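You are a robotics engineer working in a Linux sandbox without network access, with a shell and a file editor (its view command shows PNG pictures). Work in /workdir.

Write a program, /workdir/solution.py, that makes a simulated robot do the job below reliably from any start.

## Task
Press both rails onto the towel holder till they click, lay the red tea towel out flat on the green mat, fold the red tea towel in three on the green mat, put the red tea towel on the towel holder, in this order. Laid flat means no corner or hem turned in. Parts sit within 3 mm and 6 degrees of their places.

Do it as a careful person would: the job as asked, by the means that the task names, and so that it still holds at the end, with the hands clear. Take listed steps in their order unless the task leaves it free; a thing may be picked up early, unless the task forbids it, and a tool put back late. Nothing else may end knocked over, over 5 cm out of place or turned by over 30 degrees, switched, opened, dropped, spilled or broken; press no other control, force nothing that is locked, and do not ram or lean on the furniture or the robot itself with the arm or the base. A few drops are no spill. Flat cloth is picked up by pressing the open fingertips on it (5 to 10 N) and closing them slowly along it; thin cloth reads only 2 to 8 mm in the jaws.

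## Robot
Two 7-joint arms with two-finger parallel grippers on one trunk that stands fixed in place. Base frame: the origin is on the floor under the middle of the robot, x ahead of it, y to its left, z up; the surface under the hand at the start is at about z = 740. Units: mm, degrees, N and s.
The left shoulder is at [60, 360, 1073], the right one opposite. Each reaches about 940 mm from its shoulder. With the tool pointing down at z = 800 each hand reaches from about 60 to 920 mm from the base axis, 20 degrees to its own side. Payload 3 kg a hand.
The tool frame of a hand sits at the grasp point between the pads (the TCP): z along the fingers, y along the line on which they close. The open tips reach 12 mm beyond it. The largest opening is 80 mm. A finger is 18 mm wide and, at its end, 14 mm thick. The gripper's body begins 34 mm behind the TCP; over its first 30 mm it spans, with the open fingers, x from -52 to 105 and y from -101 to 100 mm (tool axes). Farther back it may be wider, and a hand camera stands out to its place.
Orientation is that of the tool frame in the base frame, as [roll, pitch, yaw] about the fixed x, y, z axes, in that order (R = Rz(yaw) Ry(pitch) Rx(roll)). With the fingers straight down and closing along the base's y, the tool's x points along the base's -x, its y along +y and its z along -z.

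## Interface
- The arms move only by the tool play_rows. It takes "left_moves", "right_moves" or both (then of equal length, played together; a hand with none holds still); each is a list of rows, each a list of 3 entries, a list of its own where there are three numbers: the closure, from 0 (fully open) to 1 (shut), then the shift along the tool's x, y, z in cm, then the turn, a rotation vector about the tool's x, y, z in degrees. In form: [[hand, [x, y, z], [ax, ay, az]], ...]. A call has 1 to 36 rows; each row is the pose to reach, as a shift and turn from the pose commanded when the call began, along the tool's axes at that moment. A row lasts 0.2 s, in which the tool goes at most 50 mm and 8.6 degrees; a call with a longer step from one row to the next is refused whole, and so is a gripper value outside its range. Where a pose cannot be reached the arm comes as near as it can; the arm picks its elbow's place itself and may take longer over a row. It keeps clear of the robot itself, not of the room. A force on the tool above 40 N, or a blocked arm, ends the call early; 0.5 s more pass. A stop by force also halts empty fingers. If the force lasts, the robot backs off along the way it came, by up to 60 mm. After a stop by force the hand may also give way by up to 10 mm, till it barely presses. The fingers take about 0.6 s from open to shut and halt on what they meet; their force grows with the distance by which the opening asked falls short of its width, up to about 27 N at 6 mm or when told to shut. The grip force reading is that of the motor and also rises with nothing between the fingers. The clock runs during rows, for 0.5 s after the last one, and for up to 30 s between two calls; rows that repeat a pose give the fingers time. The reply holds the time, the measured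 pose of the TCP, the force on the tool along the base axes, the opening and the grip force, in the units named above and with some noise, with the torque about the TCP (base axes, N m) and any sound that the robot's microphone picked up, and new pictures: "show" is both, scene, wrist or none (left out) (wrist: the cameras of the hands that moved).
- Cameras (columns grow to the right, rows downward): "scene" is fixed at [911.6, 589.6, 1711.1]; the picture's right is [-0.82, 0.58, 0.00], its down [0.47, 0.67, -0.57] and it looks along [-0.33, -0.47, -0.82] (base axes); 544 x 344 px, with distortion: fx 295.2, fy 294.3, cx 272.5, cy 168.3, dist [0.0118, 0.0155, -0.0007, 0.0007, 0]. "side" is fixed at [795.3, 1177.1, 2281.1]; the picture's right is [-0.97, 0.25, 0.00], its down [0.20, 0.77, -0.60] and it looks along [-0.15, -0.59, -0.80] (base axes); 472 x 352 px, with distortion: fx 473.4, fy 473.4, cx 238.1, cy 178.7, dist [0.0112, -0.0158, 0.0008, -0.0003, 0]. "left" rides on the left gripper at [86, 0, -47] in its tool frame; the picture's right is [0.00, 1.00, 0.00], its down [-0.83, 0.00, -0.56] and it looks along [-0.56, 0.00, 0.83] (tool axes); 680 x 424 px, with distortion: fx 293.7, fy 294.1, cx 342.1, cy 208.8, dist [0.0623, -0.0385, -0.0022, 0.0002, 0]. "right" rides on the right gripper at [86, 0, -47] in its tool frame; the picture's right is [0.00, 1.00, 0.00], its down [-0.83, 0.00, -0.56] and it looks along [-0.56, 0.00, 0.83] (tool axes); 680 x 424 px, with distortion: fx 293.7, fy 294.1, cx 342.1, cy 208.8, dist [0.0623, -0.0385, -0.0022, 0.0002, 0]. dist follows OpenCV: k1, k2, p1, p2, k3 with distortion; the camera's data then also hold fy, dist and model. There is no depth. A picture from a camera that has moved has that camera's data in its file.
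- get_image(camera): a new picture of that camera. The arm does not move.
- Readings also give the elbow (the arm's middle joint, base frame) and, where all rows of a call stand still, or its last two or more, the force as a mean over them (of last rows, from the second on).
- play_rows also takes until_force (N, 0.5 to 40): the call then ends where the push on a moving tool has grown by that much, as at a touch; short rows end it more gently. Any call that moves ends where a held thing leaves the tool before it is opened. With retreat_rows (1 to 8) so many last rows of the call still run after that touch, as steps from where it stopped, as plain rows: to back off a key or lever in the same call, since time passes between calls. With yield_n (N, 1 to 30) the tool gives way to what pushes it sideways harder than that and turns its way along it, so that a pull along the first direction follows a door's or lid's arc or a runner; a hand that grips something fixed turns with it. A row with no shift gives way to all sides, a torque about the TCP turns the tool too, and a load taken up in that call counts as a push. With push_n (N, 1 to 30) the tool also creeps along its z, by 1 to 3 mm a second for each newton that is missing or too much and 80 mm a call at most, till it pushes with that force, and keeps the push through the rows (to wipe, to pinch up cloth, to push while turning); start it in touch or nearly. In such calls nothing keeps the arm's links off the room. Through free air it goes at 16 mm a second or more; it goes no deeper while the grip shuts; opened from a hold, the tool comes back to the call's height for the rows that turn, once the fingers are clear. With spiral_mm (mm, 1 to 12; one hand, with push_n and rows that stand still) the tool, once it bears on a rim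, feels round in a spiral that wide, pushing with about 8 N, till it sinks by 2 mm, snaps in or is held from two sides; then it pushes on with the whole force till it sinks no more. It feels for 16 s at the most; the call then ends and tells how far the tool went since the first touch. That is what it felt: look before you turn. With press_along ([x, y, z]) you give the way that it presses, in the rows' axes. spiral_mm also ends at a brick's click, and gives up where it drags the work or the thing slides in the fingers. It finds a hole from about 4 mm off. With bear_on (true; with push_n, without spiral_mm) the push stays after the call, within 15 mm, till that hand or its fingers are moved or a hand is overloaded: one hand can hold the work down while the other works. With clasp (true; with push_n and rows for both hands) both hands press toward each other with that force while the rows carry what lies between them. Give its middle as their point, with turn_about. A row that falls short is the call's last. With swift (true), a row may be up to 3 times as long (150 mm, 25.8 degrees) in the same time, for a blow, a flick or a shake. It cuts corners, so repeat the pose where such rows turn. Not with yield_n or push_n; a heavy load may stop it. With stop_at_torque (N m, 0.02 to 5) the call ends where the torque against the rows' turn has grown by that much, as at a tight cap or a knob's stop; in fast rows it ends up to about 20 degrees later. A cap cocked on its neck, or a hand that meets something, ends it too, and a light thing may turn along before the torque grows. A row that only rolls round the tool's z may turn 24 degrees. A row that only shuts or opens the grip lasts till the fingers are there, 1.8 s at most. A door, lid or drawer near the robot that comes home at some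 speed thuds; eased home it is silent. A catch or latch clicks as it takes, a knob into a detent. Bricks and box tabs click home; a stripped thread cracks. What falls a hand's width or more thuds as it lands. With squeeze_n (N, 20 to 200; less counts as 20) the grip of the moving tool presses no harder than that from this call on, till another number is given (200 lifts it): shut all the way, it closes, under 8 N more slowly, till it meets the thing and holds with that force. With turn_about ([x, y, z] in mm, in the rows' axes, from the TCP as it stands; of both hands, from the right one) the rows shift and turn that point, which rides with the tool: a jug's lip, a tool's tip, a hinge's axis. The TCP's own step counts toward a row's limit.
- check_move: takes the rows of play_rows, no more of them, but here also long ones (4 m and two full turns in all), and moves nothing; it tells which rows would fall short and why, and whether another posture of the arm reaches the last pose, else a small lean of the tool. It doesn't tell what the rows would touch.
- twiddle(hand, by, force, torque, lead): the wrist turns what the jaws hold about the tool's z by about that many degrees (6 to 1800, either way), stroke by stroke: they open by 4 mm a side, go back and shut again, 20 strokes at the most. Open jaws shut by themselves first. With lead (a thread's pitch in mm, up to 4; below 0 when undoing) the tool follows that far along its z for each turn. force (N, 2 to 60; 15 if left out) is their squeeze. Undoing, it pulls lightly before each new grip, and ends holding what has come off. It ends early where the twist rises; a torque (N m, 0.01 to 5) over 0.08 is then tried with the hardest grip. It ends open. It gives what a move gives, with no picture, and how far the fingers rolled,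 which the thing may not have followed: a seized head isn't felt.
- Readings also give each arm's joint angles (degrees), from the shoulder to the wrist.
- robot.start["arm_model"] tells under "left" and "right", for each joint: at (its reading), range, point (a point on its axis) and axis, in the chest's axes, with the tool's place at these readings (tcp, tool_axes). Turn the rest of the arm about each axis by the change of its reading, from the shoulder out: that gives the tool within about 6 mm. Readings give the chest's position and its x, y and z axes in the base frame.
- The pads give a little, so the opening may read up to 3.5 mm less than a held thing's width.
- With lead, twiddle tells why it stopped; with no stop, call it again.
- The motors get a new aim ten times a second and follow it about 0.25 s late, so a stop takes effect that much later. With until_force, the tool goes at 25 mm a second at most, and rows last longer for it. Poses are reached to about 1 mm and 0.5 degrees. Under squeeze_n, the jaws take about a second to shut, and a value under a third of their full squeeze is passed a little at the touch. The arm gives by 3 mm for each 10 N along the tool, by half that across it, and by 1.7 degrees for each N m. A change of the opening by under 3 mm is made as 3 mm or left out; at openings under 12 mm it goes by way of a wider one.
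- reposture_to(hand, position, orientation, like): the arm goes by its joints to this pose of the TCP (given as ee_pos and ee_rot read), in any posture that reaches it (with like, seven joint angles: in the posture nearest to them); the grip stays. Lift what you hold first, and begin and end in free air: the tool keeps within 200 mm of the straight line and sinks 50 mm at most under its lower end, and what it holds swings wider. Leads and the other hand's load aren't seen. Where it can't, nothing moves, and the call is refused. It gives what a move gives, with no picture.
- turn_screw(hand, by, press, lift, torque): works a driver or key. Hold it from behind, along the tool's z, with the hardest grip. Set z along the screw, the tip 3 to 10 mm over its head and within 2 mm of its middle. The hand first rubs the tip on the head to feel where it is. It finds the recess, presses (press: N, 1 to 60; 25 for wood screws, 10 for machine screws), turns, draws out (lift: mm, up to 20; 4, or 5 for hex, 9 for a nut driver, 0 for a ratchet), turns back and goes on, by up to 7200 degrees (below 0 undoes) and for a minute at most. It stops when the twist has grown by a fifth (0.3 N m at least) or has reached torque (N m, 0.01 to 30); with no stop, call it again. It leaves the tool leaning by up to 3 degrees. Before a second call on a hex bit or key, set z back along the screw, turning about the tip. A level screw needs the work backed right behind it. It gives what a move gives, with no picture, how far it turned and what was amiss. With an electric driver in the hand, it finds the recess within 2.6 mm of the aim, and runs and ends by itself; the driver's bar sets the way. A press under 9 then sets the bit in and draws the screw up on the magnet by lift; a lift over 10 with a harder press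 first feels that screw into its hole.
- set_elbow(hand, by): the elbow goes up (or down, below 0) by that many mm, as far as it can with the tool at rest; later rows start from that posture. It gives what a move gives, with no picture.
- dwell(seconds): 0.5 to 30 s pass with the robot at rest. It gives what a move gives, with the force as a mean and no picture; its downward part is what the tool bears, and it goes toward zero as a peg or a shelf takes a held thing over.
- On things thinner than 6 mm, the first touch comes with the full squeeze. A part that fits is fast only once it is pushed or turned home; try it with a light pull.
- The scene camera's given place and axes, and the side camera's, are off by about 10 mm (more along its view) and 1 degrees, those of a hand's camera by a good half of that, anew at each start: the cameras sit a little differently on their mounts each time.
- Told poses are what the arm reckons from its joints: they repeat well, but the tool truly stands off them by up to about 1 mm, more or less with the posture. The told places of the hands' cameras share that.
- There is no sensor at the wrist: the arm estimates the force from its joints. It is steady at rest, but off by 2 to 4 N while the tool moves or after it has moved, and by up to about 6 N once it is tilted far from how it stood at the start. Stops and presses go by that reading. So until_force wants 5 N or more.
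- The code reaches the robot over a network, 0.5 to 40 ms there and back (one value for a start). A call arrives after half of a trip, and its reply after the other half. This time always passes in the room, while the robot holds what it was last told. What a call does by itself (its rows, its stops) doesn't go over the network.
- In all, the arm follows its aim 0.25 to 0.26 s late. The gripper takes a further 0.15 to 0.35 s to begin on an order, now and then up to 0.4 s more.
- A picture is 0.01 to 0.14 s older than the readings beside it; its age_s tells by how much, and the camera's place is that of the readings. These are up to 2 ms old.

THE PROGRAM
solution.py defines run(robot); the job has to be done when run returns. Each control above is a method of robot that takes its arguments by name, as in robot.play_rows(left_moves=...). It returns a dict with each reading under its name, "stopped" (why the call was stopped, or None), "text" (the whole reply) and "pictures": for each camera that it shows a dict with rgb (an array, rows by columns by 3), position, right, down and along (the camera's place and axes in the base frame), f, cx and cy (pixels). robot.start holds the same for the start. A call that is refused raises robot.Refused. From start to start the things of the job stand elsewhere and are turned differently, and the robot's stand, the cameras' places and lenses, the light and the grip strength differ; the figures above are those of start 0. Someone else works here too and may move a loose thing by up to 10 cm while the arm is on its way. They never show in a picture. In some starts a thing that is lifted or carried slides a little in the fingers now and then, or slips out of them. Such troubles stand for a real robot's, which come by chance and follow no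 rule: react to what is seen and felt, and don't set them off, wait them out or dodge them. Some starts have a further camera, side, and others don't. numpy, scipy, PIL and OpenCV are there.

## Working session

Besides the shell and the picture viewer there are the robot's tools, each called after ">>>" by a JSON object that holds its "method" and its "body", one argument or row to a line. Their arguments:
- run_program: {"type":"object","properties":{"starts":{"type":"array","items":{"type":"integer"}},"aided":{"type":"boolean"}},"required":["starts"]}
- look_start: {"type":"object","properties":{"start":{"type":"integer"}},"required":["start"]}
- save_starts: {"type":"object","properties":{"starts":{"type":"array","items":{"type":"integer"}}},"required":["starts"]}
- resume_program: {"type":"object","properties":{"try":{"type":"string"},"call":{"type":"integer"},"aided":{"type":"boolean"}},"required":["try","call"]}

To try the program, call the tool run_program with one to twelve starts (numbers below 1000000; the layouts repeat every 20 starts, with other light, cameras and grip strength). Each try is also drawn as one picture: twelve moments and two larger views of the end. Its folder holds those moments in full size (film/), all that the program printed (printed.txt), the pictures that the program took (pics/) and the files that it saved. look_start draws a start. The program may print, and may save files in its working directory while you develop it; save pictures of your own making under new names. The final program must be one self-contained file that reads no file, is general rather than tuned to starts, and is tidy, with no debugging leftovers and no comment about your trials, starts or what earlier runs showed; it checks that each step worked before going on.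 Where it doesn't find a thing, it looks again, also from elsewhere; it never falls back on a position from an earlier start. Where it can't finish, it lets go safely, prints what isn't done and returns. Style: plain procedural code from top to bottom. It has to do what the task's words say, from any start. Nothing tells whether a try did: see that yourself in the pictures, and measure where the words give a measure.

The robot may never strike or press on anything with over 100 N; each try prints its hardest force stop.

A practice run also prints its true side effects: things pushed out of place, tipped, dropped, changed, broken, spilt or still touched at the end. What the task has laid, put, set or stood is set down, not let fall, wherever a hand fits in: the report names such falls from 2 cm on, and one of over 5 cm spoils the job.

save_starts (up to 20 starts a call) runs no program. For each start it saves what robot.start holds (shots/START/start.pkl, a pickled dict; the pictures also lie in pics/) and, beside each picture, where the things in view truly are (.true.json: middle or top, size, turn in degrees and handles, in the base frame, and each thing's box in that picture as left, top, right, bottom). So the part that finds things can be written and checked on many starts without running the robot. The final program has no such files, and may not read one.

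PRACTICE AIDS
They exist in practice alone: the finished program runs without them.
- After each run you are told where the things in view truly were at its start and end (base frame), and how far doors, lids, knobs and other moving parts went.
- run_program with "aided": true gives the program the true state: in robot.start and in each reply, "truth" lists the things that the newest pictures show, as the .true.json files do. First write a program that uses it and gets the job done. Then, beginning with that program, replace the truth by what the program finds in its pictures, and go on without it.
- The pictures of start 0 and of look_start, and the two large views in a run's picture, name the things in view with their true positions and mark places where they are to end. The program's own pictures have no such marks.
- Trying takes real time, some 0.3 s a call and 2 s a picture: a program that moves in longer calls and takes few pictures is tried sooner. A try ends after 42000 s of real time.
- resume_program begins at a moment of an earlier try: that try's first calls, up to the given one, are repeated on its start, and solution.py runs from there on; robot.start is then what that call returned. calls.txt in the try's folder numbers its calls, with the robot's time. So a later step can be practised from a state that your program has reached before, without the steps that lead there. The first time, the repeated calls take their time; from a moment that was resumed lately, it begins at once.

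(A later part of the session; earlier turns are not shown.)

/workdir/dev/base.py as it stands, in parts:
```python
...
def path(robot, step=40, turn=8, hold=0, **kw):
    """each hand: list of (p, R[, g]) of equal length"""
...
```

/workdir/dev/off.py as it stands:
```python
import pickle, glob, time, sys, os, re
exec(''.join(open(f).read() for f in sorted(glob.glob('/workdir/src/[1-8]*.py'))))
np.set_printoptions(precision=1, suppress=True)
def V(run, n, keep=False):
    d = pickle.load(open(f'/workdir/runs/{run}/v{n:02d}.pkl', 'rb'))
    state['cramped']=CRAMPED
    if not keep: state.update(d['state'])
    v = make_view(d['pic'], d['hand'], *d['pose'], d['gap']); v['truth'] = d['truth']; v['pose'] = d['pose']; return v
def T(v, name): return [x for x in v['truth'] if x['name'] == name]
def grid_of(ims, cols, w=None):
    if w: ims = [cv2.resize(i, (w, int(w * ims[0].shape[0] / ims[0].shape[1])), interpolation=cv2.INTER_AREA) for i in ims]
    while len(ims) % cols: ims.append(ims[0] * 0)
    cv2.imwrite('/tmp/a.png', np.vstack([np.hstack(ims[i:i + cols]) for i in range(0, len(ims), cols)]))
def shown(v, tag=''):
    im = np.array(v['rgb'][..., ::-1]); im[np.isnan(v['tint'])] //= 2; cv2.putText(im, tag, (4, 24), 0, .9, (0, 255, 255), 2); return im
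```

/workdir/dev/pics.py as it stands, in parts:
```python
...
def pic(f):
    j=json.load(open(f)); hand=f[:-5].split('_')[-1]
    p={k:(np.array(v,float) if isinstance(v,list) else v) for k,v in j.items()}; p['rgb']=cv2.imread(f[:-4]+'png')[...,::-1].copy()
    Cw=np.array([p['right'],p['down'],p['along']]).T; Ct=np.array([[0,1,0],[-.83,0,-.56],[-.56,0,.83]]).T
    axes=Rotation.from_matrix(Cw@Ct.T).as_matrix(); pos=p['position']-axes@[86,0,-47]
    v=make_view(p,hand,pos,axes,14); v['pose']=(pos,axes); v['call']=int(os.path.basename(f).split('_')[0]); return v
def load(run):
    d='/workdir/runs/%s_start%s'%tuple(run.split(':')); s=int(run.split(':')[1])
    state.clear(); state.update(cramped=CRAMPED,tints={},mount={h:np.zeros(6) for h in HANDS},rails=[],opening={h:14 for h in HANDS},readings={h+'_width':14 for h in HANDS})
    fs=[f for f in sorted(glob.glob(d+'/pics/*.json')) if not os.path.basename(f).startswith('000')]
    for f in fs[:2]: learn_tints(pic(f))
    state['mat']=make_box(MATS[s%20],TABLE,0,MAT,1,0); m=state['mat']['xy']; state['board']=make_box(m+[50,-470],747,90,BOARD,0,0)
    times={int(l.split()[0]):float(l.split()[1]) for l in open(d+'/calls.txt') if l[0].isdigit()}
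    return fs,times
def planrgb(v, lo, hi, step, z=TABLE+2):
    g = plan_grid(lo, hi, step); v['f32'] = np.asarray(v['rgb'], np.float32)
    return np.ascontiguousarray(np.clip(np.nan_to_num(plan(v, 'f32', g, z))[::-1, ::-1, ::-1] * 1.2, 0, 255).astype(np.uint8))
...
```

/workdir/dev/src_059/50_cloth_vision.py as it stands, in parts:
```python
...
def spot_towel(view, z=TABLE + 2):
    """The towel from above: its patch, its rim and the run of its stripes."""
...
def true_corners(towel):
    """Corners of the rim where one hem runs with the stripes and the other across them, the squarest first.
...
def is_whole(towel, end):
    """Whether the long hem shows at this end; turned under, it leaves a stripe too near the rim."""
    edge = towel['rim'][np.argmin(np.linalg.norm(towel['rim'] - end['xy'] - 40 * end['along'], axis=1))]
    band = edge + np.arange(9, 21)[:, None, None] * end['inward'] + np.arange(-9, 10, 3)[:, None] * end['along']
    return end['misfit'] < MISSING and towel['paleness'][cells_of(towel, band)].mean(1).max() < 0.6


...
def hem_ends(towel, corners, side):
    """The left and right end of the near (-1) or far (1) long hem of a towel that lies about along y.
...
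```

>>> {"method": "run_program", "body": {
  "starts": [160,161,162,163,164,165,166,167,168,169,170,171]
}}

```text
start 160: the program ran to its end; ended at 435 s after 185 calls; force stops 2, the hardest at 40 N; side effects: none; picture: runs/059_start160/film.png
truly, at the start (base frame, mm): towel holder middle [476.0, -335.0, 754.0], turned 130.0 degrees; side rail middle [453.0, -307.0, 778.0], turned 130.0 degrees; side rail middle [499.0, -363.0, 778.0], turned 130.0 degrees; red tea towel middle [442.0, 367.0, 762.0], its own corners [[473.0, 348.0, 741.0], [506.0, 261.0, 742.0], [362.0, 409.0, 741.0], [508.0, 469.0, 742.0]], 21% lying open; green mat top [470.0, -5.0, 740.0], turned -90.0 degrees
truly, at the end (base frame, mm): towel holder middle [466.0, -333.0, 754.0], turned 138.0 degrees; side rail middle [392.0, -266.0, 778.0], turned 138.0 degrees; side rail middle [540.0, -401.0, 778.0], turned 138.0 degrees; red tea towel middle [480.0, -317.0, 759.0], its own corners [[339.0, -371.0, 757.0], [521.0, -184.0, 757.0], [606.0, -263.0, 755.0], [443.0, -459.0, 755.0]], 32% lying open; green mat top [470.0, -5.0, 740.0], turned -90.0 degrees; towel holder top [466.0, -333.0, 754.0], turned 138.0 degrees
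Done: both rails clicked on, the towel folded in three and on the holder.

start 161: the program ran to its end; ended at 511 s after 224 calls; force stops 0; side effects: none; picture: runs/059_start161/film.png
truly, at the start (base frame, mm): towel holder middle [644.0, -203.0, 754.0], turned -129.0 degrees; side rail middle [621.0, -231.0, 778.0], turned -129.0 degrees; side rail middle [666.0, -175.0, 778.0], turned -129.0 degrees; red tea towel middle [497.0, 426.0, 763.0], its own corners [[532.0, 392.0, 741.0], [559.0, 303.0, 766.0], [416.0, 449.0, 741.0], [535.0, 562.0, 741.0]], 25% lying open; green mat top [620.0, 45.0, 740.0], turned -90.0 degrees; towel holder top [644.0, -203.0, 754.0], turned -129.0 degrees
truly, at the end (base frame, mm): towel holder middle [652.0, -226.0, 754.0], turned -137.0 degrees; side rail middle [579.0, -294.0, 778.0], turned -137.0 degrees; side rail middle [725.0, -158.0, 778.0], turned -137.0 degrees; red tea towel middle [641.0, -225.0, 760.0], its own corners [[786.0, -301.0, 758.0], [611.0, -96.0, 763.0], [505.0, -158.0, 755.0], [670.0, -361.0, 779.0]], 34% lying open; green mat top [620.0, 45.0, 740.0], turned -90.0 degrees; towel holder top [652.0, -226.0, 754.0], turned -137.0 degrees
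Done: both rails clicked on, the towel folded in three and on the holder.

start 162: the program ran to its end; ended at 365 s after 154 calls; force stops 0; side effects: none; picture: runs/059_start162/film.png
truly, at the start (base frame, mm): towel holder middle [544.0, -363.0, 754.0], turned 1.0 degrees; side rail middle [580.0, -363.0, 778.0], turned 1.0 degrees; side rail middle [508.0, -364.0, 778.0], turned 1.0 degrees; red tea towel middle [531.0, 268.0, 763.0], its own corners [[555.0, 244.0, 741.0], [613.0, 170.0, 765.0], [433.0, 248.0, 741.0], [554.0, 396.0, 741.0]], 23% lying open; green mat top [570.0, -55.0, 740.0], turned -90.0 degrees; towel holder top [544.0, -363.0, 754.0], turned 1.0 degrees
truly, at the end (base frame, mm): towel holder middle [549.0, -357.0, 754.0], turned -1.0 degrees; side rail middle [649.0, -358.0, 778.0], turned -1.0 degrees; side rail middle [449.0, -356.0, 778.0], turned -1.0 degrees; red tea towel middle [552.0, -345.0, 759.0], its own corners [[604.0, -211.0, 755.0], [606.0, -461.0, 755.0], [471.0, -466.0, 764.0], [487.0, -224.0, 756.0]], 32% lying open; green mat top [570.0, -55.0, 740.0], turned -90.0 degrees; towel holder top [549.0, -357.0, 754.0], turned -1.0 degrees
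Done: both rails clicked on, the towel folded in three and on the holder.

start 163: the program ran to its end; ended at 415 s after 185 calls; force stops 0; side effects: none; picture: runs/059_start163/film.png
truly, at the start (base frame, mm): towel holder middle [451.0, -245.0, 754.0], turned -96.0 degrees; side rail middle [447.0, -280.0, 778.0], turned -96.0 degrees; side rail middle [455.0, -209.0, 778.0], turned -96.0 degrees; red tea towel middle [370.0, 459.0, 761.0], its own corners [[396.0, 440.0, 741.0], [440.0, 369.0, 763.0], [303.0, 479.0, 786.0], [434.0, 582.0, 741.0]], 22% lying open; green mat top [470.0, 45.0, 740.0], turned -90.0 degrees; towel holder top [451.0, -245.0, 754.0], turned -96.0 degrees
truly, at the end (base frame, mm): towel holder middle [455.0, -237.0, 754.0], turned -101.0 degrees; side rail middle [436.0, -335.0, 778.0], turned 79.0 degrees; side rail middle [474.0, -138.0, 778.0], turned -101.0 degrees; red tea towel middle [463.0, -242.0, 759.0], its own corners [[321.0, -160.0, 755.0], [591.0, -199.0, 761.0], [599.0, -329.0, 754.0], [332.0, -291.0, 761.0]], 34% lying open; green mat top [470.0, 45.0, 740.0], turned -90.0 degrees; towel holder top [455.0, -237.0, 754.0], turned -101.0 degrees
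Done: both rails clicked on, the towel folded in three and on the holder.

start 164: the program ran to its end; ended at 433 s after 182 calls; force stops 0; side effects: none; picture: runs/059_start164/film.png
truly, at the start (base frame, mm): towel holder middle [503.0, -437.0, 754.0], turned 73.0 degrees; side rail middle [514.0, -403.0, 778.0], turned 73.0 degrees; side rail middle [492.0, -472.0, 778.0], turned 73.0 degrees; red tea towel middle [452.0, 271.0, 762.0], its own corners [[490.0, 251.0, 741.0], [549.0, 195.0, 766.0], [347.0, 326.0, 741.0], [422.0, 402.0, 741.0]], 25% lying open; green mat top [470.0, -105.0, 740.0], turned -90.0 degrees; towel holder top [503.0, -437.0, 754.0], turned 73.0 degrees
truly, at the end (base frame, mm): towel holder middle [508.0, -427.0, 754.0], turned 67.0 degrees; side rail middle [548.0, -335.0, 778.0], turned 67.0 degrees; side rail middle [469.0, -518.0, 778.0], turned 67.0 degrees; red tea towel middle [502.0, -423.0, 759.0], its own corners [[347.0, -422.0, 755.0], [581.0, -531.0, 765.0], [663.0, -441.0, 755.0], [426.0, -308.0, 755.0]], 34% lying open; green mat top [470.0, -105.0, 740.0], turned -90.0 degrees; towel holder top [508.0, -427.0, 754.0], turned 67.0 degrees
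Done: both rails clicked on, the towel folded in three and on the holder.

start 165: the program ran to its end; ended at 402 s after 169 calls; force stops 0; side effects: none; picture: runs/059_start165/film.png
truly, at the start (base frame, mm): towel holder middle [527.0, -388.0, 754.0], turned 176.0 degrees; side rail middle [491.0, -385.0, 778.0], turned 176.0 degrees; side rail middle [563.0, -391.0, 778.0], turned 176.0 degrees; red tea towel middle [495.0, 332.0, 767.0], its own corners [[516.0, 312.0, 741.0], [573.0, 244.0, 767.0], [432.0, 313.0, 743.0], [506.0, 478.0, 741.0]], 20% lying open; green mat top [520.0, -55.0, 740.0], turned -90.0 degrees; towel holder top [527.0, -388.0, 754.0], turned 176.0 degrees
truly, at the end (base frame, mm): towel holder middle [517.0, -389.0, 754.0], turned -179.0 degrees; side rail middle [417.0, -390.0, 778.0], turned -179.0 degrees; side rail middle [617.0, -387.0, 778.0], turned -179.0 degrees; red tea towel middle [508.0, -405.0, 763.0], its own corners [[591.0, -511.0, 758.0], [490.0, -260.0, 755.0], [449.0, -273.0, 768.0], [445.0, -524.0, 763.0]], 32% lying open; green mat top [520.0, -55.0, 740.0], turned -90.0 degrees; towel holder top [517.0, -389.0, 754.0], turned -179.0 degrees
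Done: both rails clicked on, the towel folded in three and on the holder.

start 166: the program ran to its end; ended at 325 s after 144 calls; force stops 0; side effects: none; picture: runs/059_start166/film.png
truly, at the start (base frame, mm): towel holder middle [619.0, -375.0, 754.0], turned 7.0 degrees; side rail middle [654.0, -371.0, 778.0], turned 7.0 degrees; side rail middle [583.0, -379.0, 778.0], turned 7.0 degrees; red tea towel middle [620.0, 274.0, 760.0], its own corners [[651.0, 249.0, 741.0], [679.0, 159.0, 764.0], [536.0, 316.0, 742.0], [695.0, 393.0, 741.0]], 23% lying open; green mat top [620.0, -105.0, 740.0], turned -90.0 degrees; towel holder top [619.0, -375.0, 754.0], turned 7.0 degrees
truly, at the end (base frame, mm): towel holder middle [620.0, -369.0, 754.0], turned 8.0 degrees; side rail middle [719.0, -355.0, 778.0], turned 8.0 degrees; side rail middle [521.0, -383.0, 778.0], turned 8.0 degrees; red tea towel middle [610.0, -362.0, 760.0], its own corners [[558.0, -496.0, 760.0], [543.0, -237.0, 757.0], [684.0, -261.0, 755.0], [649.0, -504.0, 755.0]], 33% lying open; green mat top [620.0, -105.0, 740.0], turned -90.0 degrees; towel holder top [620.0, -369.0, 754.0], turned 8.0 degrees
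Done: both rails clicked on, the towel folded in three and on the holder.

start 167: the program ran to its end; ended at 290 s after 132 calls; force stops 0; side effects: none; picture: runs/059_start167/film.png
truly, at the start (base frame, mm): towel holder middle [583.0, -304.0, 754.0], turned 60.0 degrees; side rail middle [601.0, -273.0, 778.0], turned 60.0 degrees; side rail middle [565.0, -335.0, 778.0], turned 60.0 degrees; red tea towel middle [558.0, 433.0, 764.0], its own corners [[584.0, 412.0, 741.0], [638.0, 341.0, 762.0], [479.0, 461.0, 772.0], [617.0, 555.0, 743.0]], 20% lying open; green mat top [570.0, 45.0, 740.0], turned -90.0 degrees; towel holder top [583.0, -304.0, 754.0], turned 60.0 degrees
truly, at the end (base frame, mm): towel holder middle [585.0, -302.0, 754.0], turned 57.0 degrees; side rail middle [640.0, -219.0, 778.0], turned 57.0 degrees; side rail middle [530.0, -386.0, 778.0], turned 57.0 degrees; red tea towel middle [579.0, -297.0, 760.0], its own corners [[516.0, -178.0, 755.0], [726.0, -350.0, 755.0], [637.0, -429.0, 767.0], [429.0, -272.0, 756.0]], 35% lying open; green mat top [570.0, 45.0, 740.0], turned -90.0 degrees; towel holder top [585.0, -302.0, 754.0], turned 57.0 degrees
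Done: both rails clicked on, the towel folded in three and on the holder.

start 168: the program ran to its end; ended at 1410 s after 591 calls; force stops 0; side effects: none; picture: runs/059_start168/film.png
truly, at the start (base frame, mm): towel holder middle [601.0, -382.0, 754.0], turned 84.0 degrees; side rail middle [605.0, -346.0, 778.0], turned 84.0 degrees; side rail middle [598.0, -418.0, 778.0], turned 84.0 degrees; red tea towel middle [568.0, 256.0, 762.0], its own corners [[596.0, 231.0, 741.0], [625.0, 151.0, 771.0], [448.0, 332.0, 742.0], [634.0, 378.0, 747.0]], 24% lying open; green mat top [620.0, -105.0, 740.0], turned -90.0 degrees; towel holder top [601.0, -382.0, 754.0], turned 84.0 degrees
truly, at the end (base frame, mm): towel holder middle [606.0, -379.0, 754.0], turned 79.0 degrees; side rail middle [625.0, -281.0, 778.0], turned 79.0 degrees; side rail middle [587.0, -477.0, 778.0], turned 79.0 degrees; red tea towel middle [596.0, -373.0, 759.0], its own corners [[453.0, -404.0, 760.0], [699.0, -472.0, 756.0], [743.0, -324.0, 755.0], [476.0, -294.0, 755.0]], 34% lying open; green mat top [620.0, -105.0, 740.0], turned -90.0 degrees; towel holder top [606.0, -379.0, 754.0], turned 79.0 degrees
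Done: both rails clicked on, the towel folded in three and on the holder.

start 169: the program ran to its end; ended at 1393 s after 573 calls; force stops 3, the hardest at 50 N; side effects: none; picture: runs/059_start169/film.png
truly, at the start (base frame, mm): towel holder middle [500.0, -381.0, 754.0], turned 109.0 degrees; side rail middle [489.0, -347.0, 778.0], turned 109.0 degrees; side rail middle [512.0, -415.0, 778.0], turned 109.0 degrees; red tea towel middle [413.0, 269.0, 761.0], its own corners [[447.0, 246.0, 741.0], [498.0, 170.0, 763.0], [280.0, 293.0, 743.0], [431.0, 401.0, 741.0]], 25% lying open; green mat top [470.0, -105.0, 740.0], turned -90.0 degrees; towel holder top [500.0, -381.0, 754.0], turned 109.0 degrees
truly, at the end (base frame, mm): towel holder middle [491.0, -376.0, 754.0], turned 130.0 degrees; side rail middle [426.0, -300.0, 778.0], turned 130.0 degrees; side rail middle [556.0, -452.0, 778.0], turned 130.0 degrees; red tea towel middle [505.0, -361.0, 760.0], its own corners [[357.0, -394.0, 756.0], [567.0, -238.0, 758.0], [629.0, -321.0, 755.0], [455.0, -466.0, 755.0]], 30% lying open; green mat top [470.0, -105.0, 740.0], turned -90.0 degrees; towel holder top [491.0, -376.0, 754.0], turned 130.0 degrees
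Done: both rails clicked on, the towel folded in three and on the holder.

start 170: the program ran to its end; ended at 550 s after 240 calls; force stops 0; side effects: none; picture: runs/059_start170/film.png
truly, at the start (base frame, mm): towel holder middle [537.0, -440.0, 754.0], turned -147.0 degrees; side rail middle [507.0, -460.0, 778.0], turned -147.0 degrees; side rail middle [567.0, -421.0, 778.0], turned -147.0 degrees; red tea towel middle [449.0, 265.0, 762.0], its own corners [[494.0, 266.0, 741.0], [554.0, 182.0, 776.0], [328.0, 277.0, 745.0], [466.0, 401.0, 757.0]], 24% lying open; green mat top [520.0, -55.0, 740.0], turned -90.0 degrees; towel holder top [537.0, -440.0, 754.0], turned -147.0 degrees
truly, at the end (base frame, mm): towel holder middle [541.0, -444.0, 754.0], turned -153.0 degrees; side rail middle [452.0, -489.0, 778.0], turned -153.0 degrees; side rail middle [630.0, -398.0, 778.0], turned -153.0 degrees; red tea towel middle [539.0, -446.0, 759.0], its own corners [[542.0, -595.0, 771.0], [420.0, -358.0, 762.0], [506.0, -294.0, 762.0], [634.0, -513.0, 755.0]], 35% lying open; green mat top [520.0, -55.0, 740.0], turned -90.0 degrees; towel holder top [541.0, -444.0, 754.0], turned -153.0 degrees
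Done: both rails clicked on, the towel folded in three and on the holder.

start 171: the program ran to its end; ended at 2187 s after 854 calls; force stops 1, the hardest at 59 N; side effects: none; picture: runs/059_start171/film.png
truly, at the start (base frame, mm): towel holder middle [456.0, -450.0, 754.0], turned -21.0 degrees; side rail middle [490.0, -463.0, 778.0], turned -21.0 degrees; side rail middle [423.0, -436.0, 778.0], turned -21.0 degrees; red tea towel middle [384.0, 328.0, 763.0], its own corners [[424.0, 312.0, 741.0], [460.0, 227.0, 767.0], [327.0, 335.0, 741.0], [441.0, 447.0, 758.0]], 24% lying open; green mat top [470.0, -105.0, 740.0], turned -90.0 degrees; towel holder top [456.0, -450.0, 754.0], turned -21.0 degrees
truly, at the end (base frame, mm): towel holder middle [449.0, -446.0, 754.0], turned -17.0 degrees; side rail middle [544.0, -475.0, 778.0], turned -17.0 degrees; side rail middle [353.0, -416.0, 778.0], turned -17.0 degrees; red tea towel middle [438.0, -447.0, 759.0], its own corners [[404.0, -296.0, 758.0], [330.0, -554.0, 762.0], [456.0, -597.0, 755.0], [543.0, -344.0, 755.0]], 34% lying open; green mat top [470.0, -105.0, 740.0], turned -90.0 degrees; towel holder top [449.0, -446.0, 754.0], turned -17.0 degrees
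Done: both rails clicked on, the towel folded in three and on the holder.
```

```bash
cd /workdir; cat /tmp/fin.py; echo ------; cat /tmp/fl.py; ls runs/059_start160 runs/059_start160/pics | head -30
```

```text
exec(open('/workdir/dev/pics.py').read().split("if __name__")[0])
ims=[]
for run in sys.argv[1:]:
    fs,times=load(run)
    f=[f for f in fs if f.endswith('right.json')][-1]
    v=pic(f); t=spot_towel(v,BOARD_TOP+6); m=t['xy']; im=planrgb(v,m-200,m+200,1.0,BOARD_TOP+6)[:398,:398].copy(); b=outline_box(t)
    cv2.putText(im,'%s %d L%d B%d f%.2f'%(run,v['call'],b[1],b[2],t['opened']*LONG*SHORT/b[1]/b[2]),(3,16),0,.55,(0,0,0),2); ims.append(im)
grid_of(ims,5)
------
exec(open('/workdir/dev/pics.py').read().split("if __name__")[0])
ims=[]
for run in sys.argv[1:]:
    fs,times=load(run); last=None
    for f in fs:
        if not f.endswith('left.json'): continue
        w=pic(f)
        if not(abs(nearest_turn(yaw_of(w['pose'][1]),0,360))<8 and w['call']>25 and w['position'][2]>1100): continue
        u=spot_towel(w)
        if last and u and last[1] and last[1]['opened']>0.88 and u['opened']<0.5 and lies_flat(last[1],4):
            v,t=last; cs=true_corners(t); ends=hem_ends(t,cs,-1)+hem_ends(t,cs,1)
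            m=t['xy']; im=planrgb(v,m-[165,250],m+[165,250],1.0)[:328,:498].copy()
            ch=fold_pinches(t); b=outline_box(u)
            cv2.putText(im,'%s %d %.2f %s B%d'%(run,v['call'],t['opened'],[int(e['misfit']) for e in ends],b[2]),(3,14),0,.5,(0,0,0),2); ims.append(im)
            print(run,v['call'],m.round().tolist(),[[(h[0],s[0].round().astype(int).tolist()) for h,s in c.items()] for c in ch],'->',b[0].round().tolist(),round(b[1]),round(b[2]),flush=True)
        last=(w,u)
grid_of(ims,4)
runs/059_start160:
calls.txt
film
film.png
pics
printed.txt
solution.py

runs/059_start160/pics:
000_left.json
000_left.png
000_right.json
000_right.png
000_scene.json
000_scene.png
000_side.json
000_side.png
002_left.json
002_left.png
003_right.json
003_right.png
006_left.json
006_left.png
007_right.json
007_right.png
009_left.json
009_left.png
010_right.json
010_right.png
013_right.json
```

```bash
cd /workdir; cp /tmp/fin.py /tmp/fl.py dev/; python3 /tmp/fin.py $(for s in $(seq 160 171); do echo 059:$s; done); cp /tmp/a.png /tmp/fin.png; python3 /tmp/fl.py $(for s in $(seq 160 171); do echo 059:$s; done) | cut -c1-200; cp /tmp/a.png /tmp/fl.png
```

```text
059:160 187 [454.0, -11.0] [[('l', [330, -84]), ('r', [582, -84])], [('r', [327, 61]), ('l', [579, 62])], [('l', [327, 61]), ('r', [579, 62])], [('r', [330, -84]), ('l', [582, -84])]] -> [530.0, 67.0]
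059:161 228 [629.0, 44.0] [[('r', [496, 122]), ('l', [759, 123])], [('l', [500, -36]), ('r', [765, -34])], [('r', [500, -36]), ('l', [765, -34])], [('l', [496, 122]), ('r', [759, 123])]] -> [544.0, 12
059:162 146 [584.0, -53.0] [[('l', [456, -128]), ('r', [714, -128])], [('r', [454, 22]), ('l', [712, 20])], [('l', [454, 22]), ('r', [712, 20])], [('r', [456, -128]), ('l', [714, -128])]] -> [542.0, 2
059:163 183 [456.0, 49.0] [[('r', [336, 123]), ('l', [582, 118])], [('l', [330, -20]), ('r', [580, -26])], [('r', [330, -20]), ('l', [580, -26])]] -> [536.0, 124.0] 274 148
059:164 184 [458.0, -112.0] [[('l', [332, -183]), ('r', [582, -188])], [('l', [334, -36]), ('r', [585, -40])], [('r', [334, -36]), ('l', [585, -40])]] -> [540.0, -33.0] 277 148
059:165 167 [498.0, -61.0] [[('l', [368, -138]), ('r', [630, -134])], [('r', [368, 12]), ('l', [628, 17])], [('l', [368, 12]), ('r', [628, 17])], [('r', [371, -133]), ('l', [630, -134])]] -> [535.0, 2
059:166 133 [613.0, -100.0] [[('l', [483, -174]), ('r', [741, -174])], [('l', [486, -26]), ('r', [738, -26])], [('r', [486, -26]), ('l', [738, -26])]] -> [574.0, -29.0] 288 153
059:167 126 [594.0, 41.0] [[('r', [466, 111]), ('l', [722, 117])], [('l', [468, -38]), ('r', [727, -34])], [('r', [468, -38]), ('l', [727, -34])], [('l', [466, 111]), ('r', [722, 117])]] -> [524.0, 10
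059:169 187 [450.0, -115.0] [[('l', [321, -189]), ('r', [576, -190])], [('l', [322, -42]), ('r', [579, -42])], [('r', [322, -42]), ('l', [579, -42])]] -> [527.0, -28.0] 279 148
059:169 410 [461.0, -114.0] [[('l', [344, -189]), ('r', [585, -189])], [('l', [351, -42]), ('r', [586, -40])], [('r', [351, -42]), ('l', [586, -40])]] -> [521.0, -28.0] 295 165
059:169 600 [456.0, -112.0] [[('l', [333, -188]), ('r', [585, -184])], [('l', [330, -40]), ('r', [585, -38])], [('r', [330, -40]), ('l', [585, -38])]] -> [529.0, -35.0] 280 149
059:170 134 [516.0, -42.0] [[('l', [394, -114]), ('r', [642, -115])], [('r', [390, 32]), ('l', [641, 32])], [('l', [390, 32]), ('r', [641, 32])], [('r', [394, -114]), ('l', [642, -115])]] -> [525.0, 3
059:170 246 [515.0, -35.0] [[('l', [394, -109]), ('r', [640, -108])], [('r', [389, 35]), ('l', [642, 38])], [('l', [389, 35]), ('r', [642, 38])], [('r', [394, -109]), ('l', [640, -108])]] -> [537.0, 4
059:171 259 [456.0, -103.0] [[('l', [328, -176]), ('r', [580, -182])], [('l', [338, -28]), ('r', [584, -36])], [('r', [338, -28]), ('l', [584, -36])]] -> [615.0, 31.0] 453 197
059:171 358 [458.0, -102.0] [[('l', [332, -171]), ('r', [580, -174])], [('l', [338, -27]), ('r', [584, -30])], [('r', [338, -27]), ('l', [584, -30])]] -> [522.0, -25.0] 274 180
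059:171 574 [462.0, -104.0] [[('l', [333, -172]), ('r', [586, -178])], [('l', [339, -30]), ('r', [588, -33])], [('r', [339, -30]), ('l', [588, -33])]] -> [521.0, -22.0] 278 176
059:171 786 [465.0, -103.0] [[('l', [340, -176]), ('r', [592, -177])], [('l', [342, -28]), ('r', [590, -30])], [('r', [342, -28]), ('l', [590, -30])]] -> [526.0, -22.0] 276 180
059:171 889 [458.0, -105.0] [[('l', [332, -176]), ('r', [584, -182])], [('l', [333, -28]), ('r', [585, -34])], [('r', [333, -28]), ('l', [585, -34])]] -> [533.0, -19.0] 278 152
```

View /tmp/fin.png

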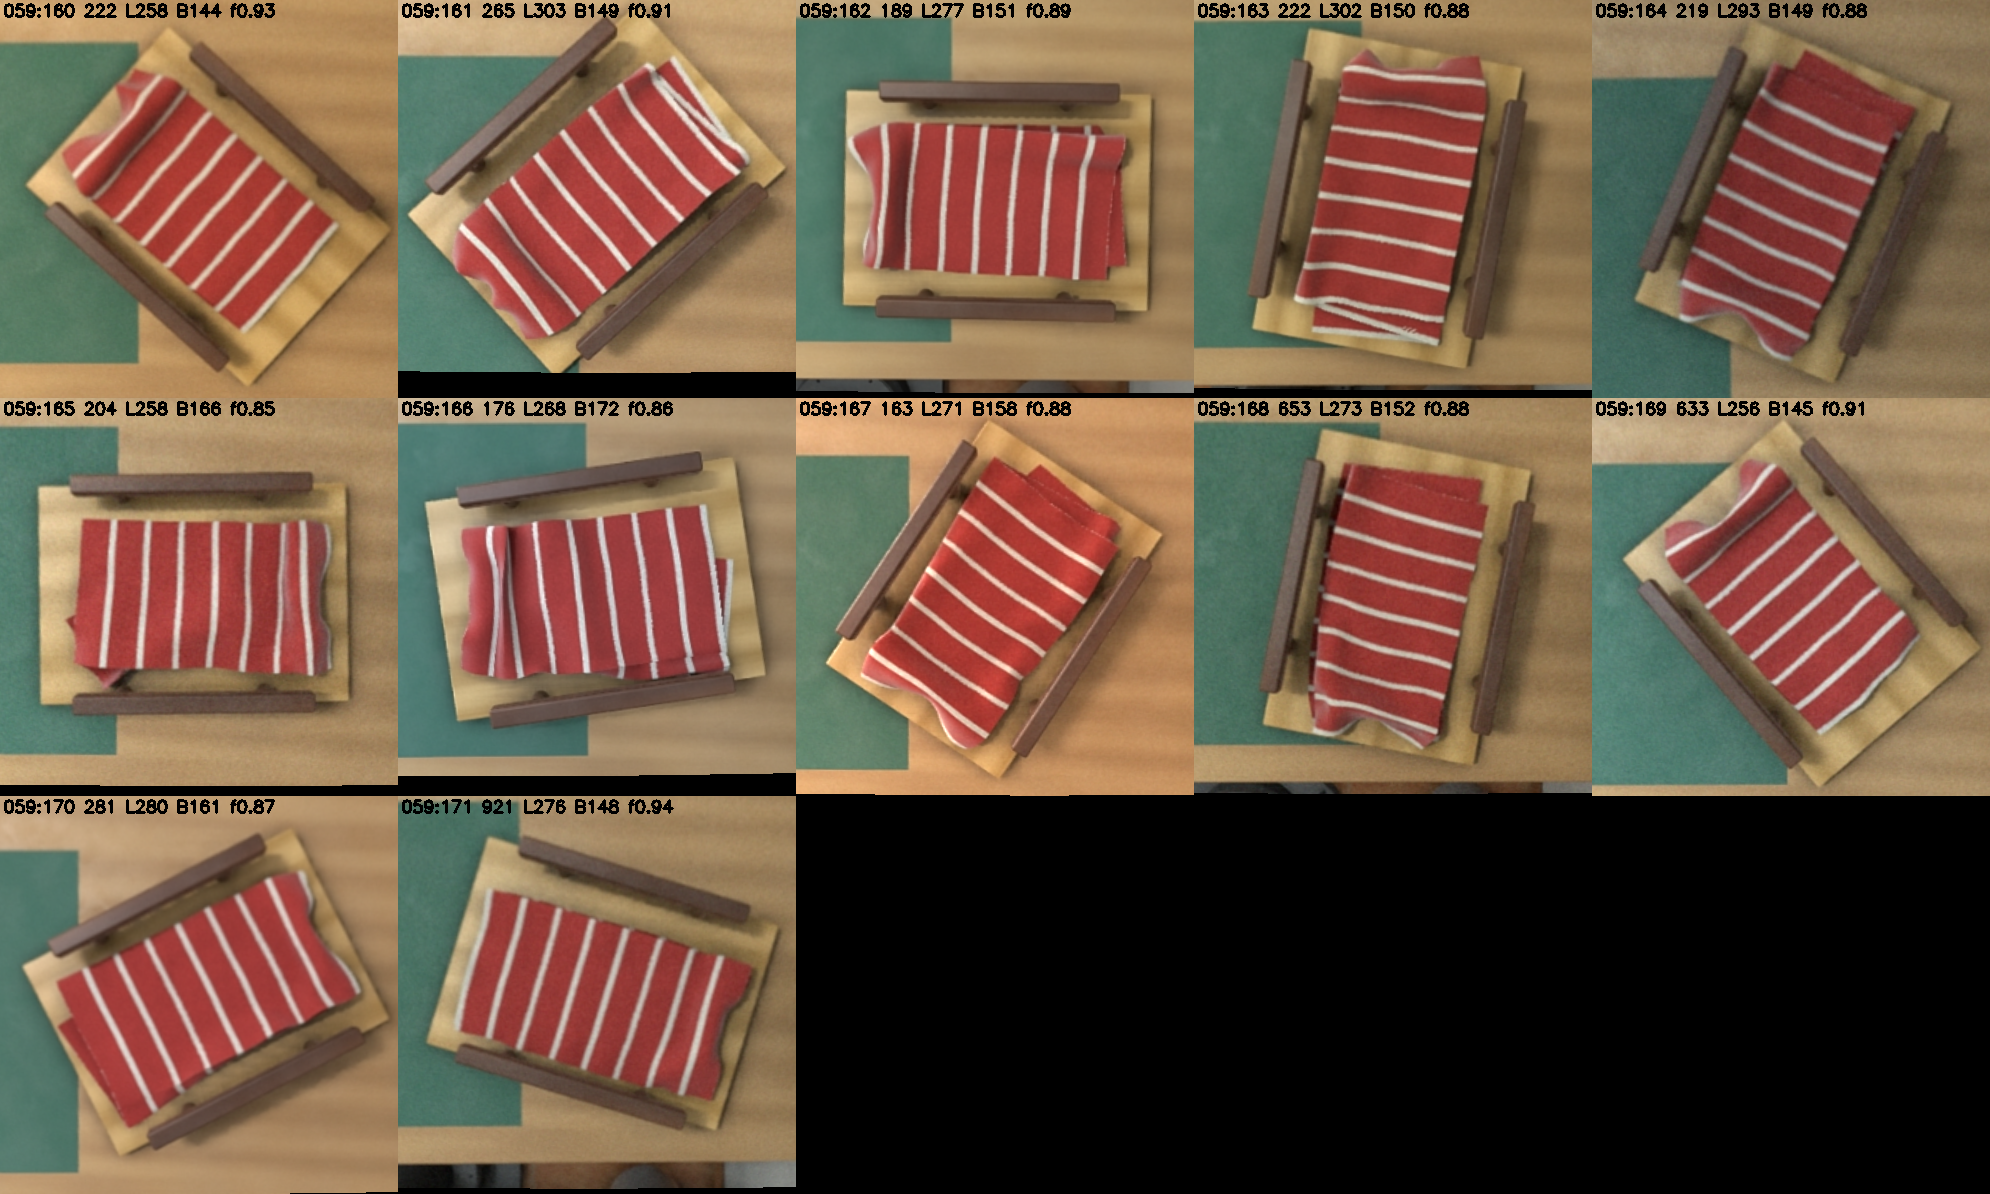

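View /tmp/fl.png

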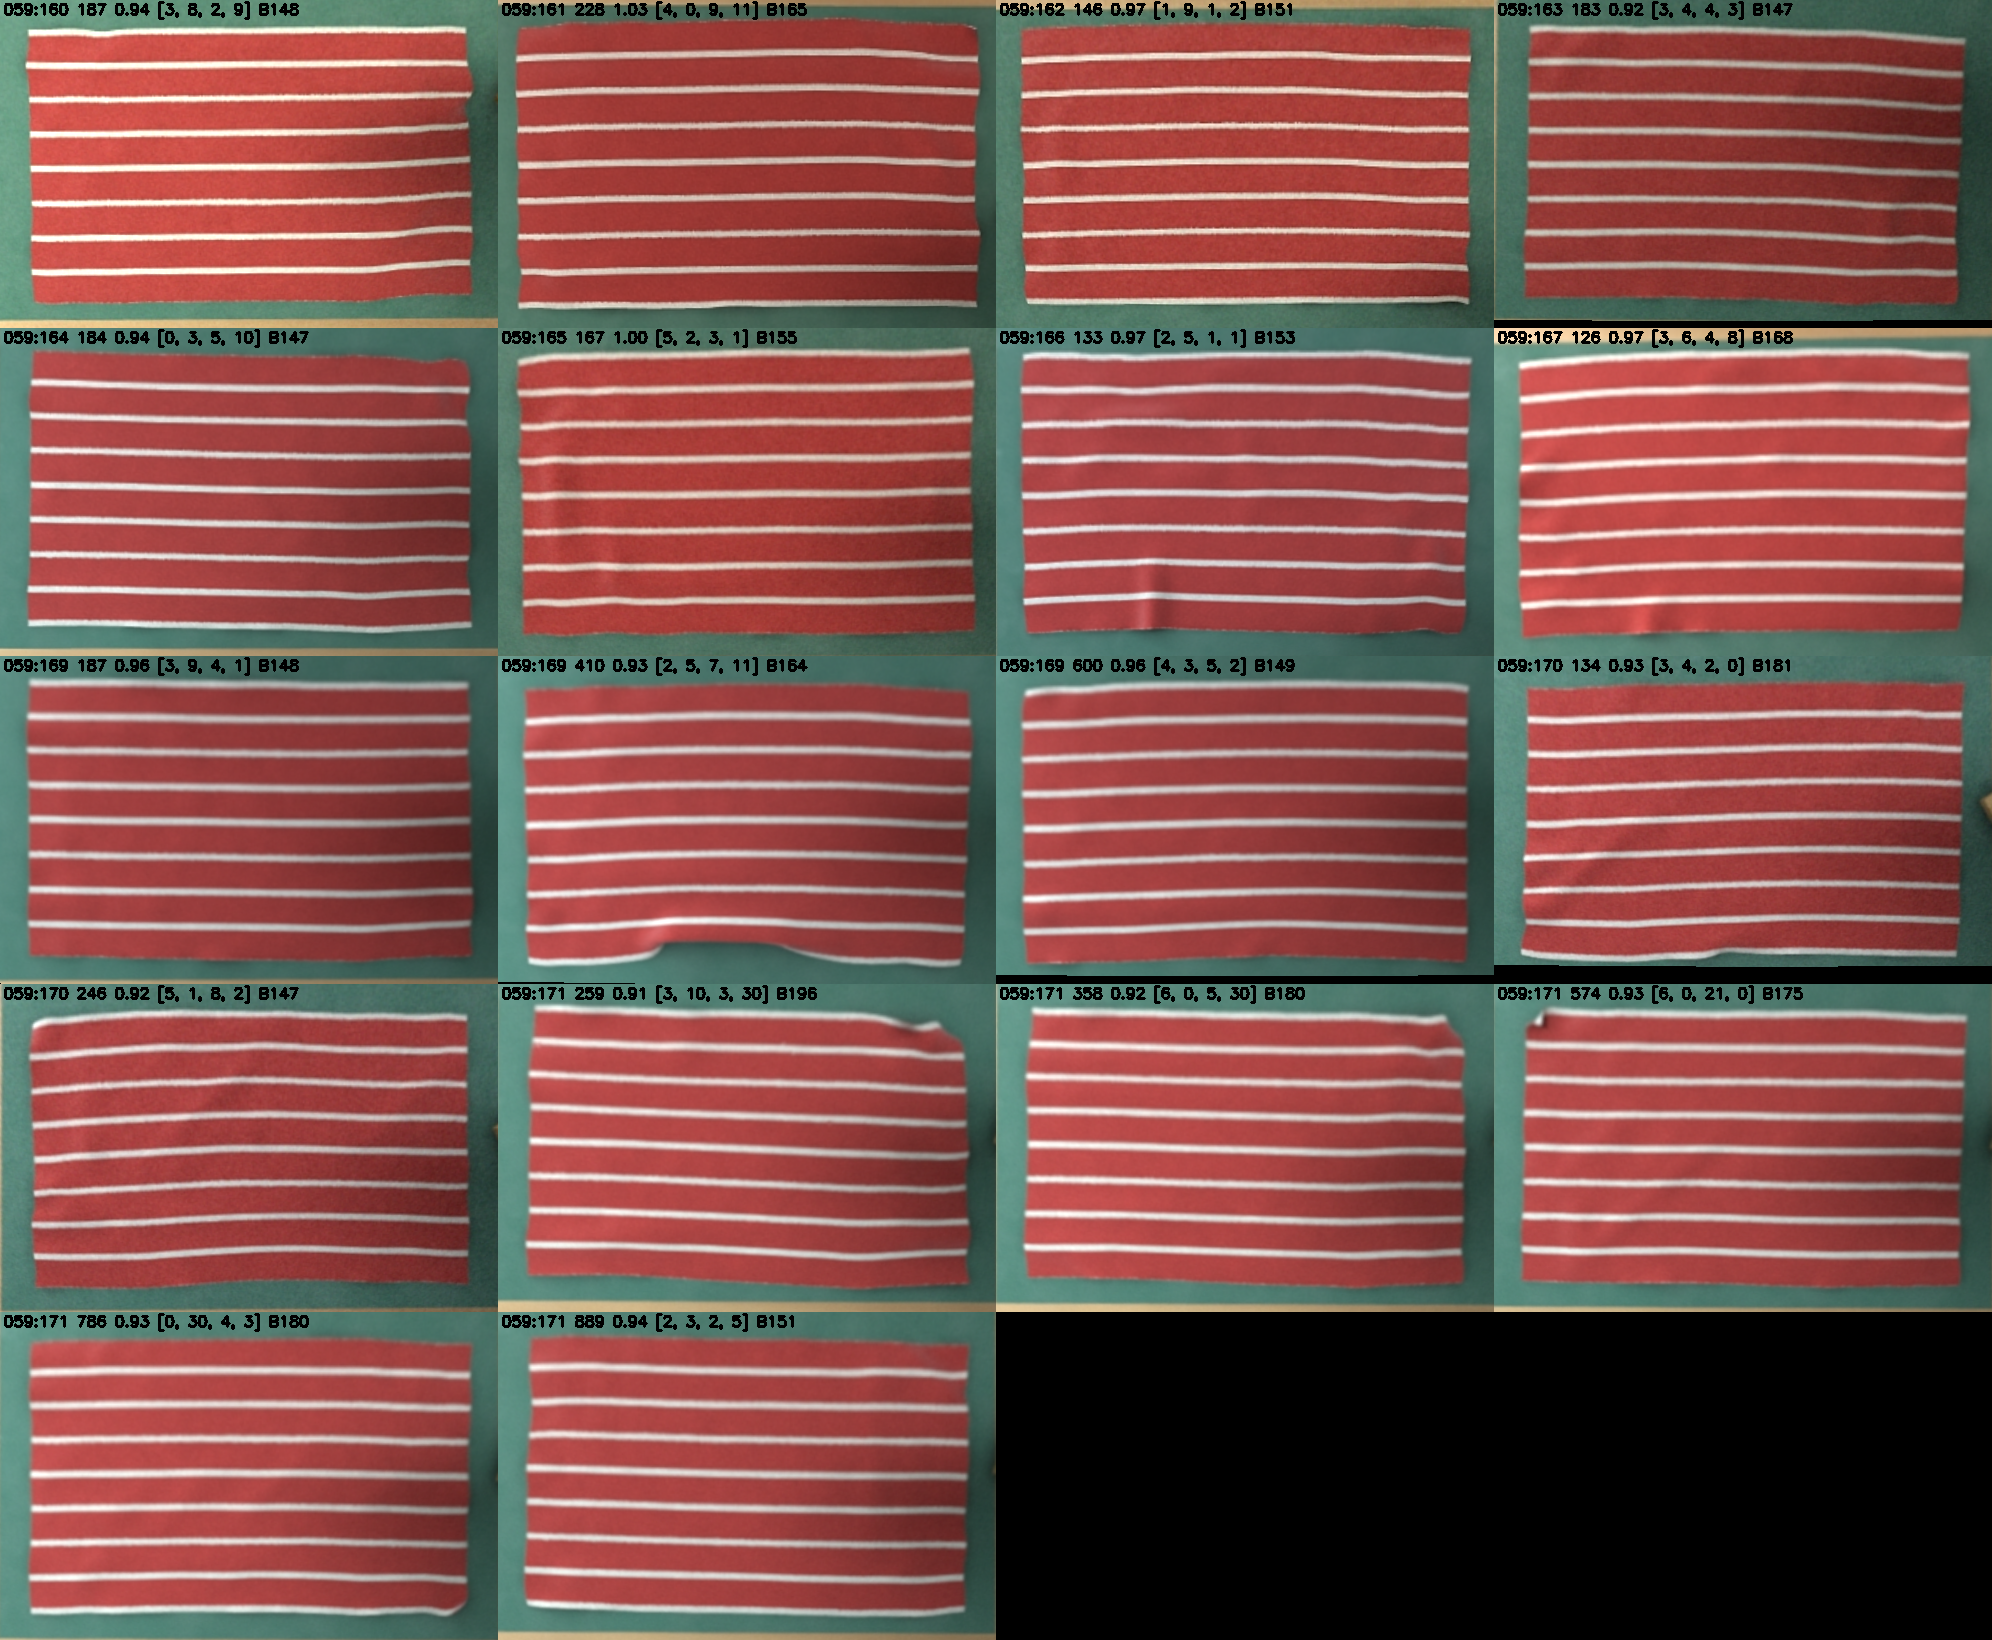

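```bash
cd /workdir; cat dev/pics.py; ls runs/059_start168/pics/*.json | wc -l; ls runs/059_start168/pics/*.json | tail -14 | xargs -n1 basename | tr '\n' ' '; python3 dev/pics.py 059:168 20 140 11 3.6; cp /tmp/a.png /tmp/b168.png
```

```text
# pics.py run:start first count cols step : plan views of the program's own towel pictures
exec(open('/workdir/dev/off.py').read())
import json
MATS={0:(470,-5),1:(620,45),2:(570,-55),3:(470,45),4:(470,-105),5:(520,-55),6:(620,-105),7:(570,45),8:(620,-105),9:(470,-105),10:(520,-55),11:(470,-105),12:(470,45),13:(520,-5),14:(620,-105),15:(470,-5),16:(470,-105),17:(470,-105),18:(420,-55),19:(570,-55)}
def pic(f):
    j=json.load(open(f)); hand=f[:-5].split('_')[-1]
    p={k:(np.array(v,float) if isinstance(v,list) else v) for k,v in j.items()}; p['rgb']=cv2.imread(f[:-4]+'png')[...,::-1].copy()
    Cw=np.array([p['right'],p['down'],p['along']]).T; Ct=np.array([[0,1,0],[-.83,0,-.56],[-.56,0,.83]]).T
    axes=Rotation.from_matrix(Cw@Ct.T).as_matrix(); pos=p['position']-axes@[86,0,-47]
    v=make_view(p,hand,pos,axes,14); v['pose']=(pos,axes); v['call']=int(os.path.basename(f).split('_')[0]); return v
def load(run):
    d='/workdir/runs/%s_start%s'%tuple(run.split(':')); s=int(run.split(':')[1])
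    state.clear(); state.update(cramped=CRAMPED,tints={},mount={h:np.zeros(6) for h in HANDS},rails=[],opening={h:14 for h in HANDS},readings={h+'_width':14 for h in HANDS})
    fs=[f for f in sorted(glob.glob(d+'/pics/*.json')) if not os.path.basename(f).startswith('000')]
    for f in fs[:2]: learn_tints(pic(f))
    state['mat']=make_box(MATS[s%20],TABLE,0,MAT,1,0); m=state['mat']['xy']; state['board']=make_box(m+[50,-470],747,90,BOARD,0,0)
    times={int(l.split()[0]):float(l.split()[1]) for l in open(d+'/calls.txt') if l[0].isdigit()}
    return fs,times
def planrgb(v, lo, hi, step, z=TABLE+2):
    g = plan_grid(lo, hi, step); v['f32'] = np.asarray(v['rgb'], np.float32)
    return np.ascontiguousarray(np.clip(np.nan_to_num(plan(v, 'f32', g, z))[::-1, ::-1, ::-1] * 1.2, 0, 255).astype(np.uint8))
def towel_pics(run):
    fs,times=load(run); out=[]
    for f in fs:
        v=pic(f)
        if abs(nearest_turn(yaw_of(v['pose'][1]),0,360))<8 and v['call']>25 and v['position'][2]>1100: out.append(v)
    keep=[v for v,w in zip(out,out[1:]+[None]) if w is None or w['call']-v['call']>3]
    return keep,times
def decide(t):
    if lies_flat(t,0): return 'flat',{}
    d=hem_to_draw(t,work_place(),0); c=choose_hem(t,0)
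    return ('D' if d else '')+((('L' if c[1]==LONG else 'S')+'%+d'%c[2]) if c else 'O'), (c[0] if c else {})
if __name__=='__main__':
    A=sys.argv[1:]; vs,times=towel_pics(A[0]); step=float(A[4]); m=state['mat']['xy']; lo,hi=np.array([330,m[1]-330]),np.array([860,m[1]+500]); ims=[]; print(len(vs))
    px=lambda p:(int((hi[1]-p[1])/step),int((hi[0]-p[0])/step))
    for v in vs[int(A[1]):int(A[1])+int(A[2])]:
        im=planrgb(v,lo,hi,step); t=spot_towel(v); tag=''
        if t and v['hand']=='left':
            tag,spots=decide(t)
            for h,(xy,yaw) in spots.items(): cv2.line(im,px(xy-30*way(yaw+90)),px(xy+30*way(yaw+90)),(255,80,0) if h=='left' else (0,255,255),2)
        cv2.putText(im,'%d%s %.2f %s'%(v['call'],v['hand'][0],t['opened'] if t else 0,tag),(3,14),0,.5,(0,0,0),2); ims.append(im)
    grid_of(ims,int(A[3]))
81
563_left.json 569_left.json 575_left.json 588_left.json 594_left.json 596_left.json 610_left.json 612_left.json 618_left.json 628_left.json 638_right.json 640_right.json 651_right.json 653_right.json 41
```

View /tmp/b168.png

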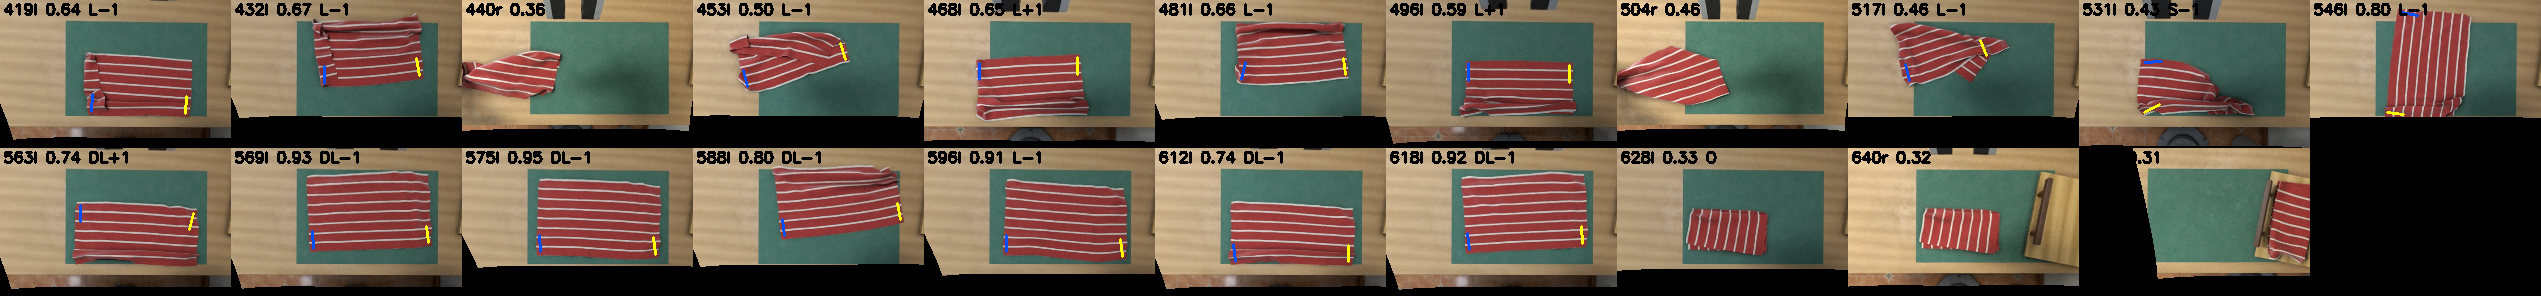

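```bash
cd /workdir; cat > /tmp/c.py <<'E'
exec(open('/workdir/dev/pics.py').read().split("if __name__")[0])
ims=[]
for a in sys.argv[1:]:
    run,calls=a.split('/'); fs,times=load(run)
    for c in calls.split(','):
        f=[f for f in fs if int(os.path.basename(f).split('_')[0])==int(c)][0]
        v=pic(f); t=spot_towel(v); cs=true_corners(t); ends=hem_ends(t,cs,-1)+hem_ends(t,cs,1); m=t['xy']
        im=planrgb(v,m-[165,250],m+[165,250],0.8)[:410,:620].copy()
        spans = sorted(np.linalg.norm(a['xy'] - b['xy']) for a, b in itertools.combinations(ends, 2))
        cv2.putText(im,'%s %d %.2f %s %s %d %d'%(run,v['call'],t['opened'],[int(e['misfit']) for e in ends],[int(is_whole(t,e)) for e in ends],spans[0],spans[2]),(3,14),0,.5,(0,0,0),2); ims.append(im)
grid_of(ims,3)
E
python3 /tmp/c.py 059:168/569,575,596,618,628; cp /tmp/a.png /tmp/c1.png; python3 dev/pics.py 059:169 0 140 9 3.6; cp /tmp/a.png /tmp/b169.png;  python3 dev/pics.py 059:171 0 140 9 3.6; cp /tmp/a.png /tmp/b171.png; python3 dev/pics.py 059:168 0 21 9 3.6; cp /tmp/a.png /tmp/b168.png
```

```text
49
80
41
```

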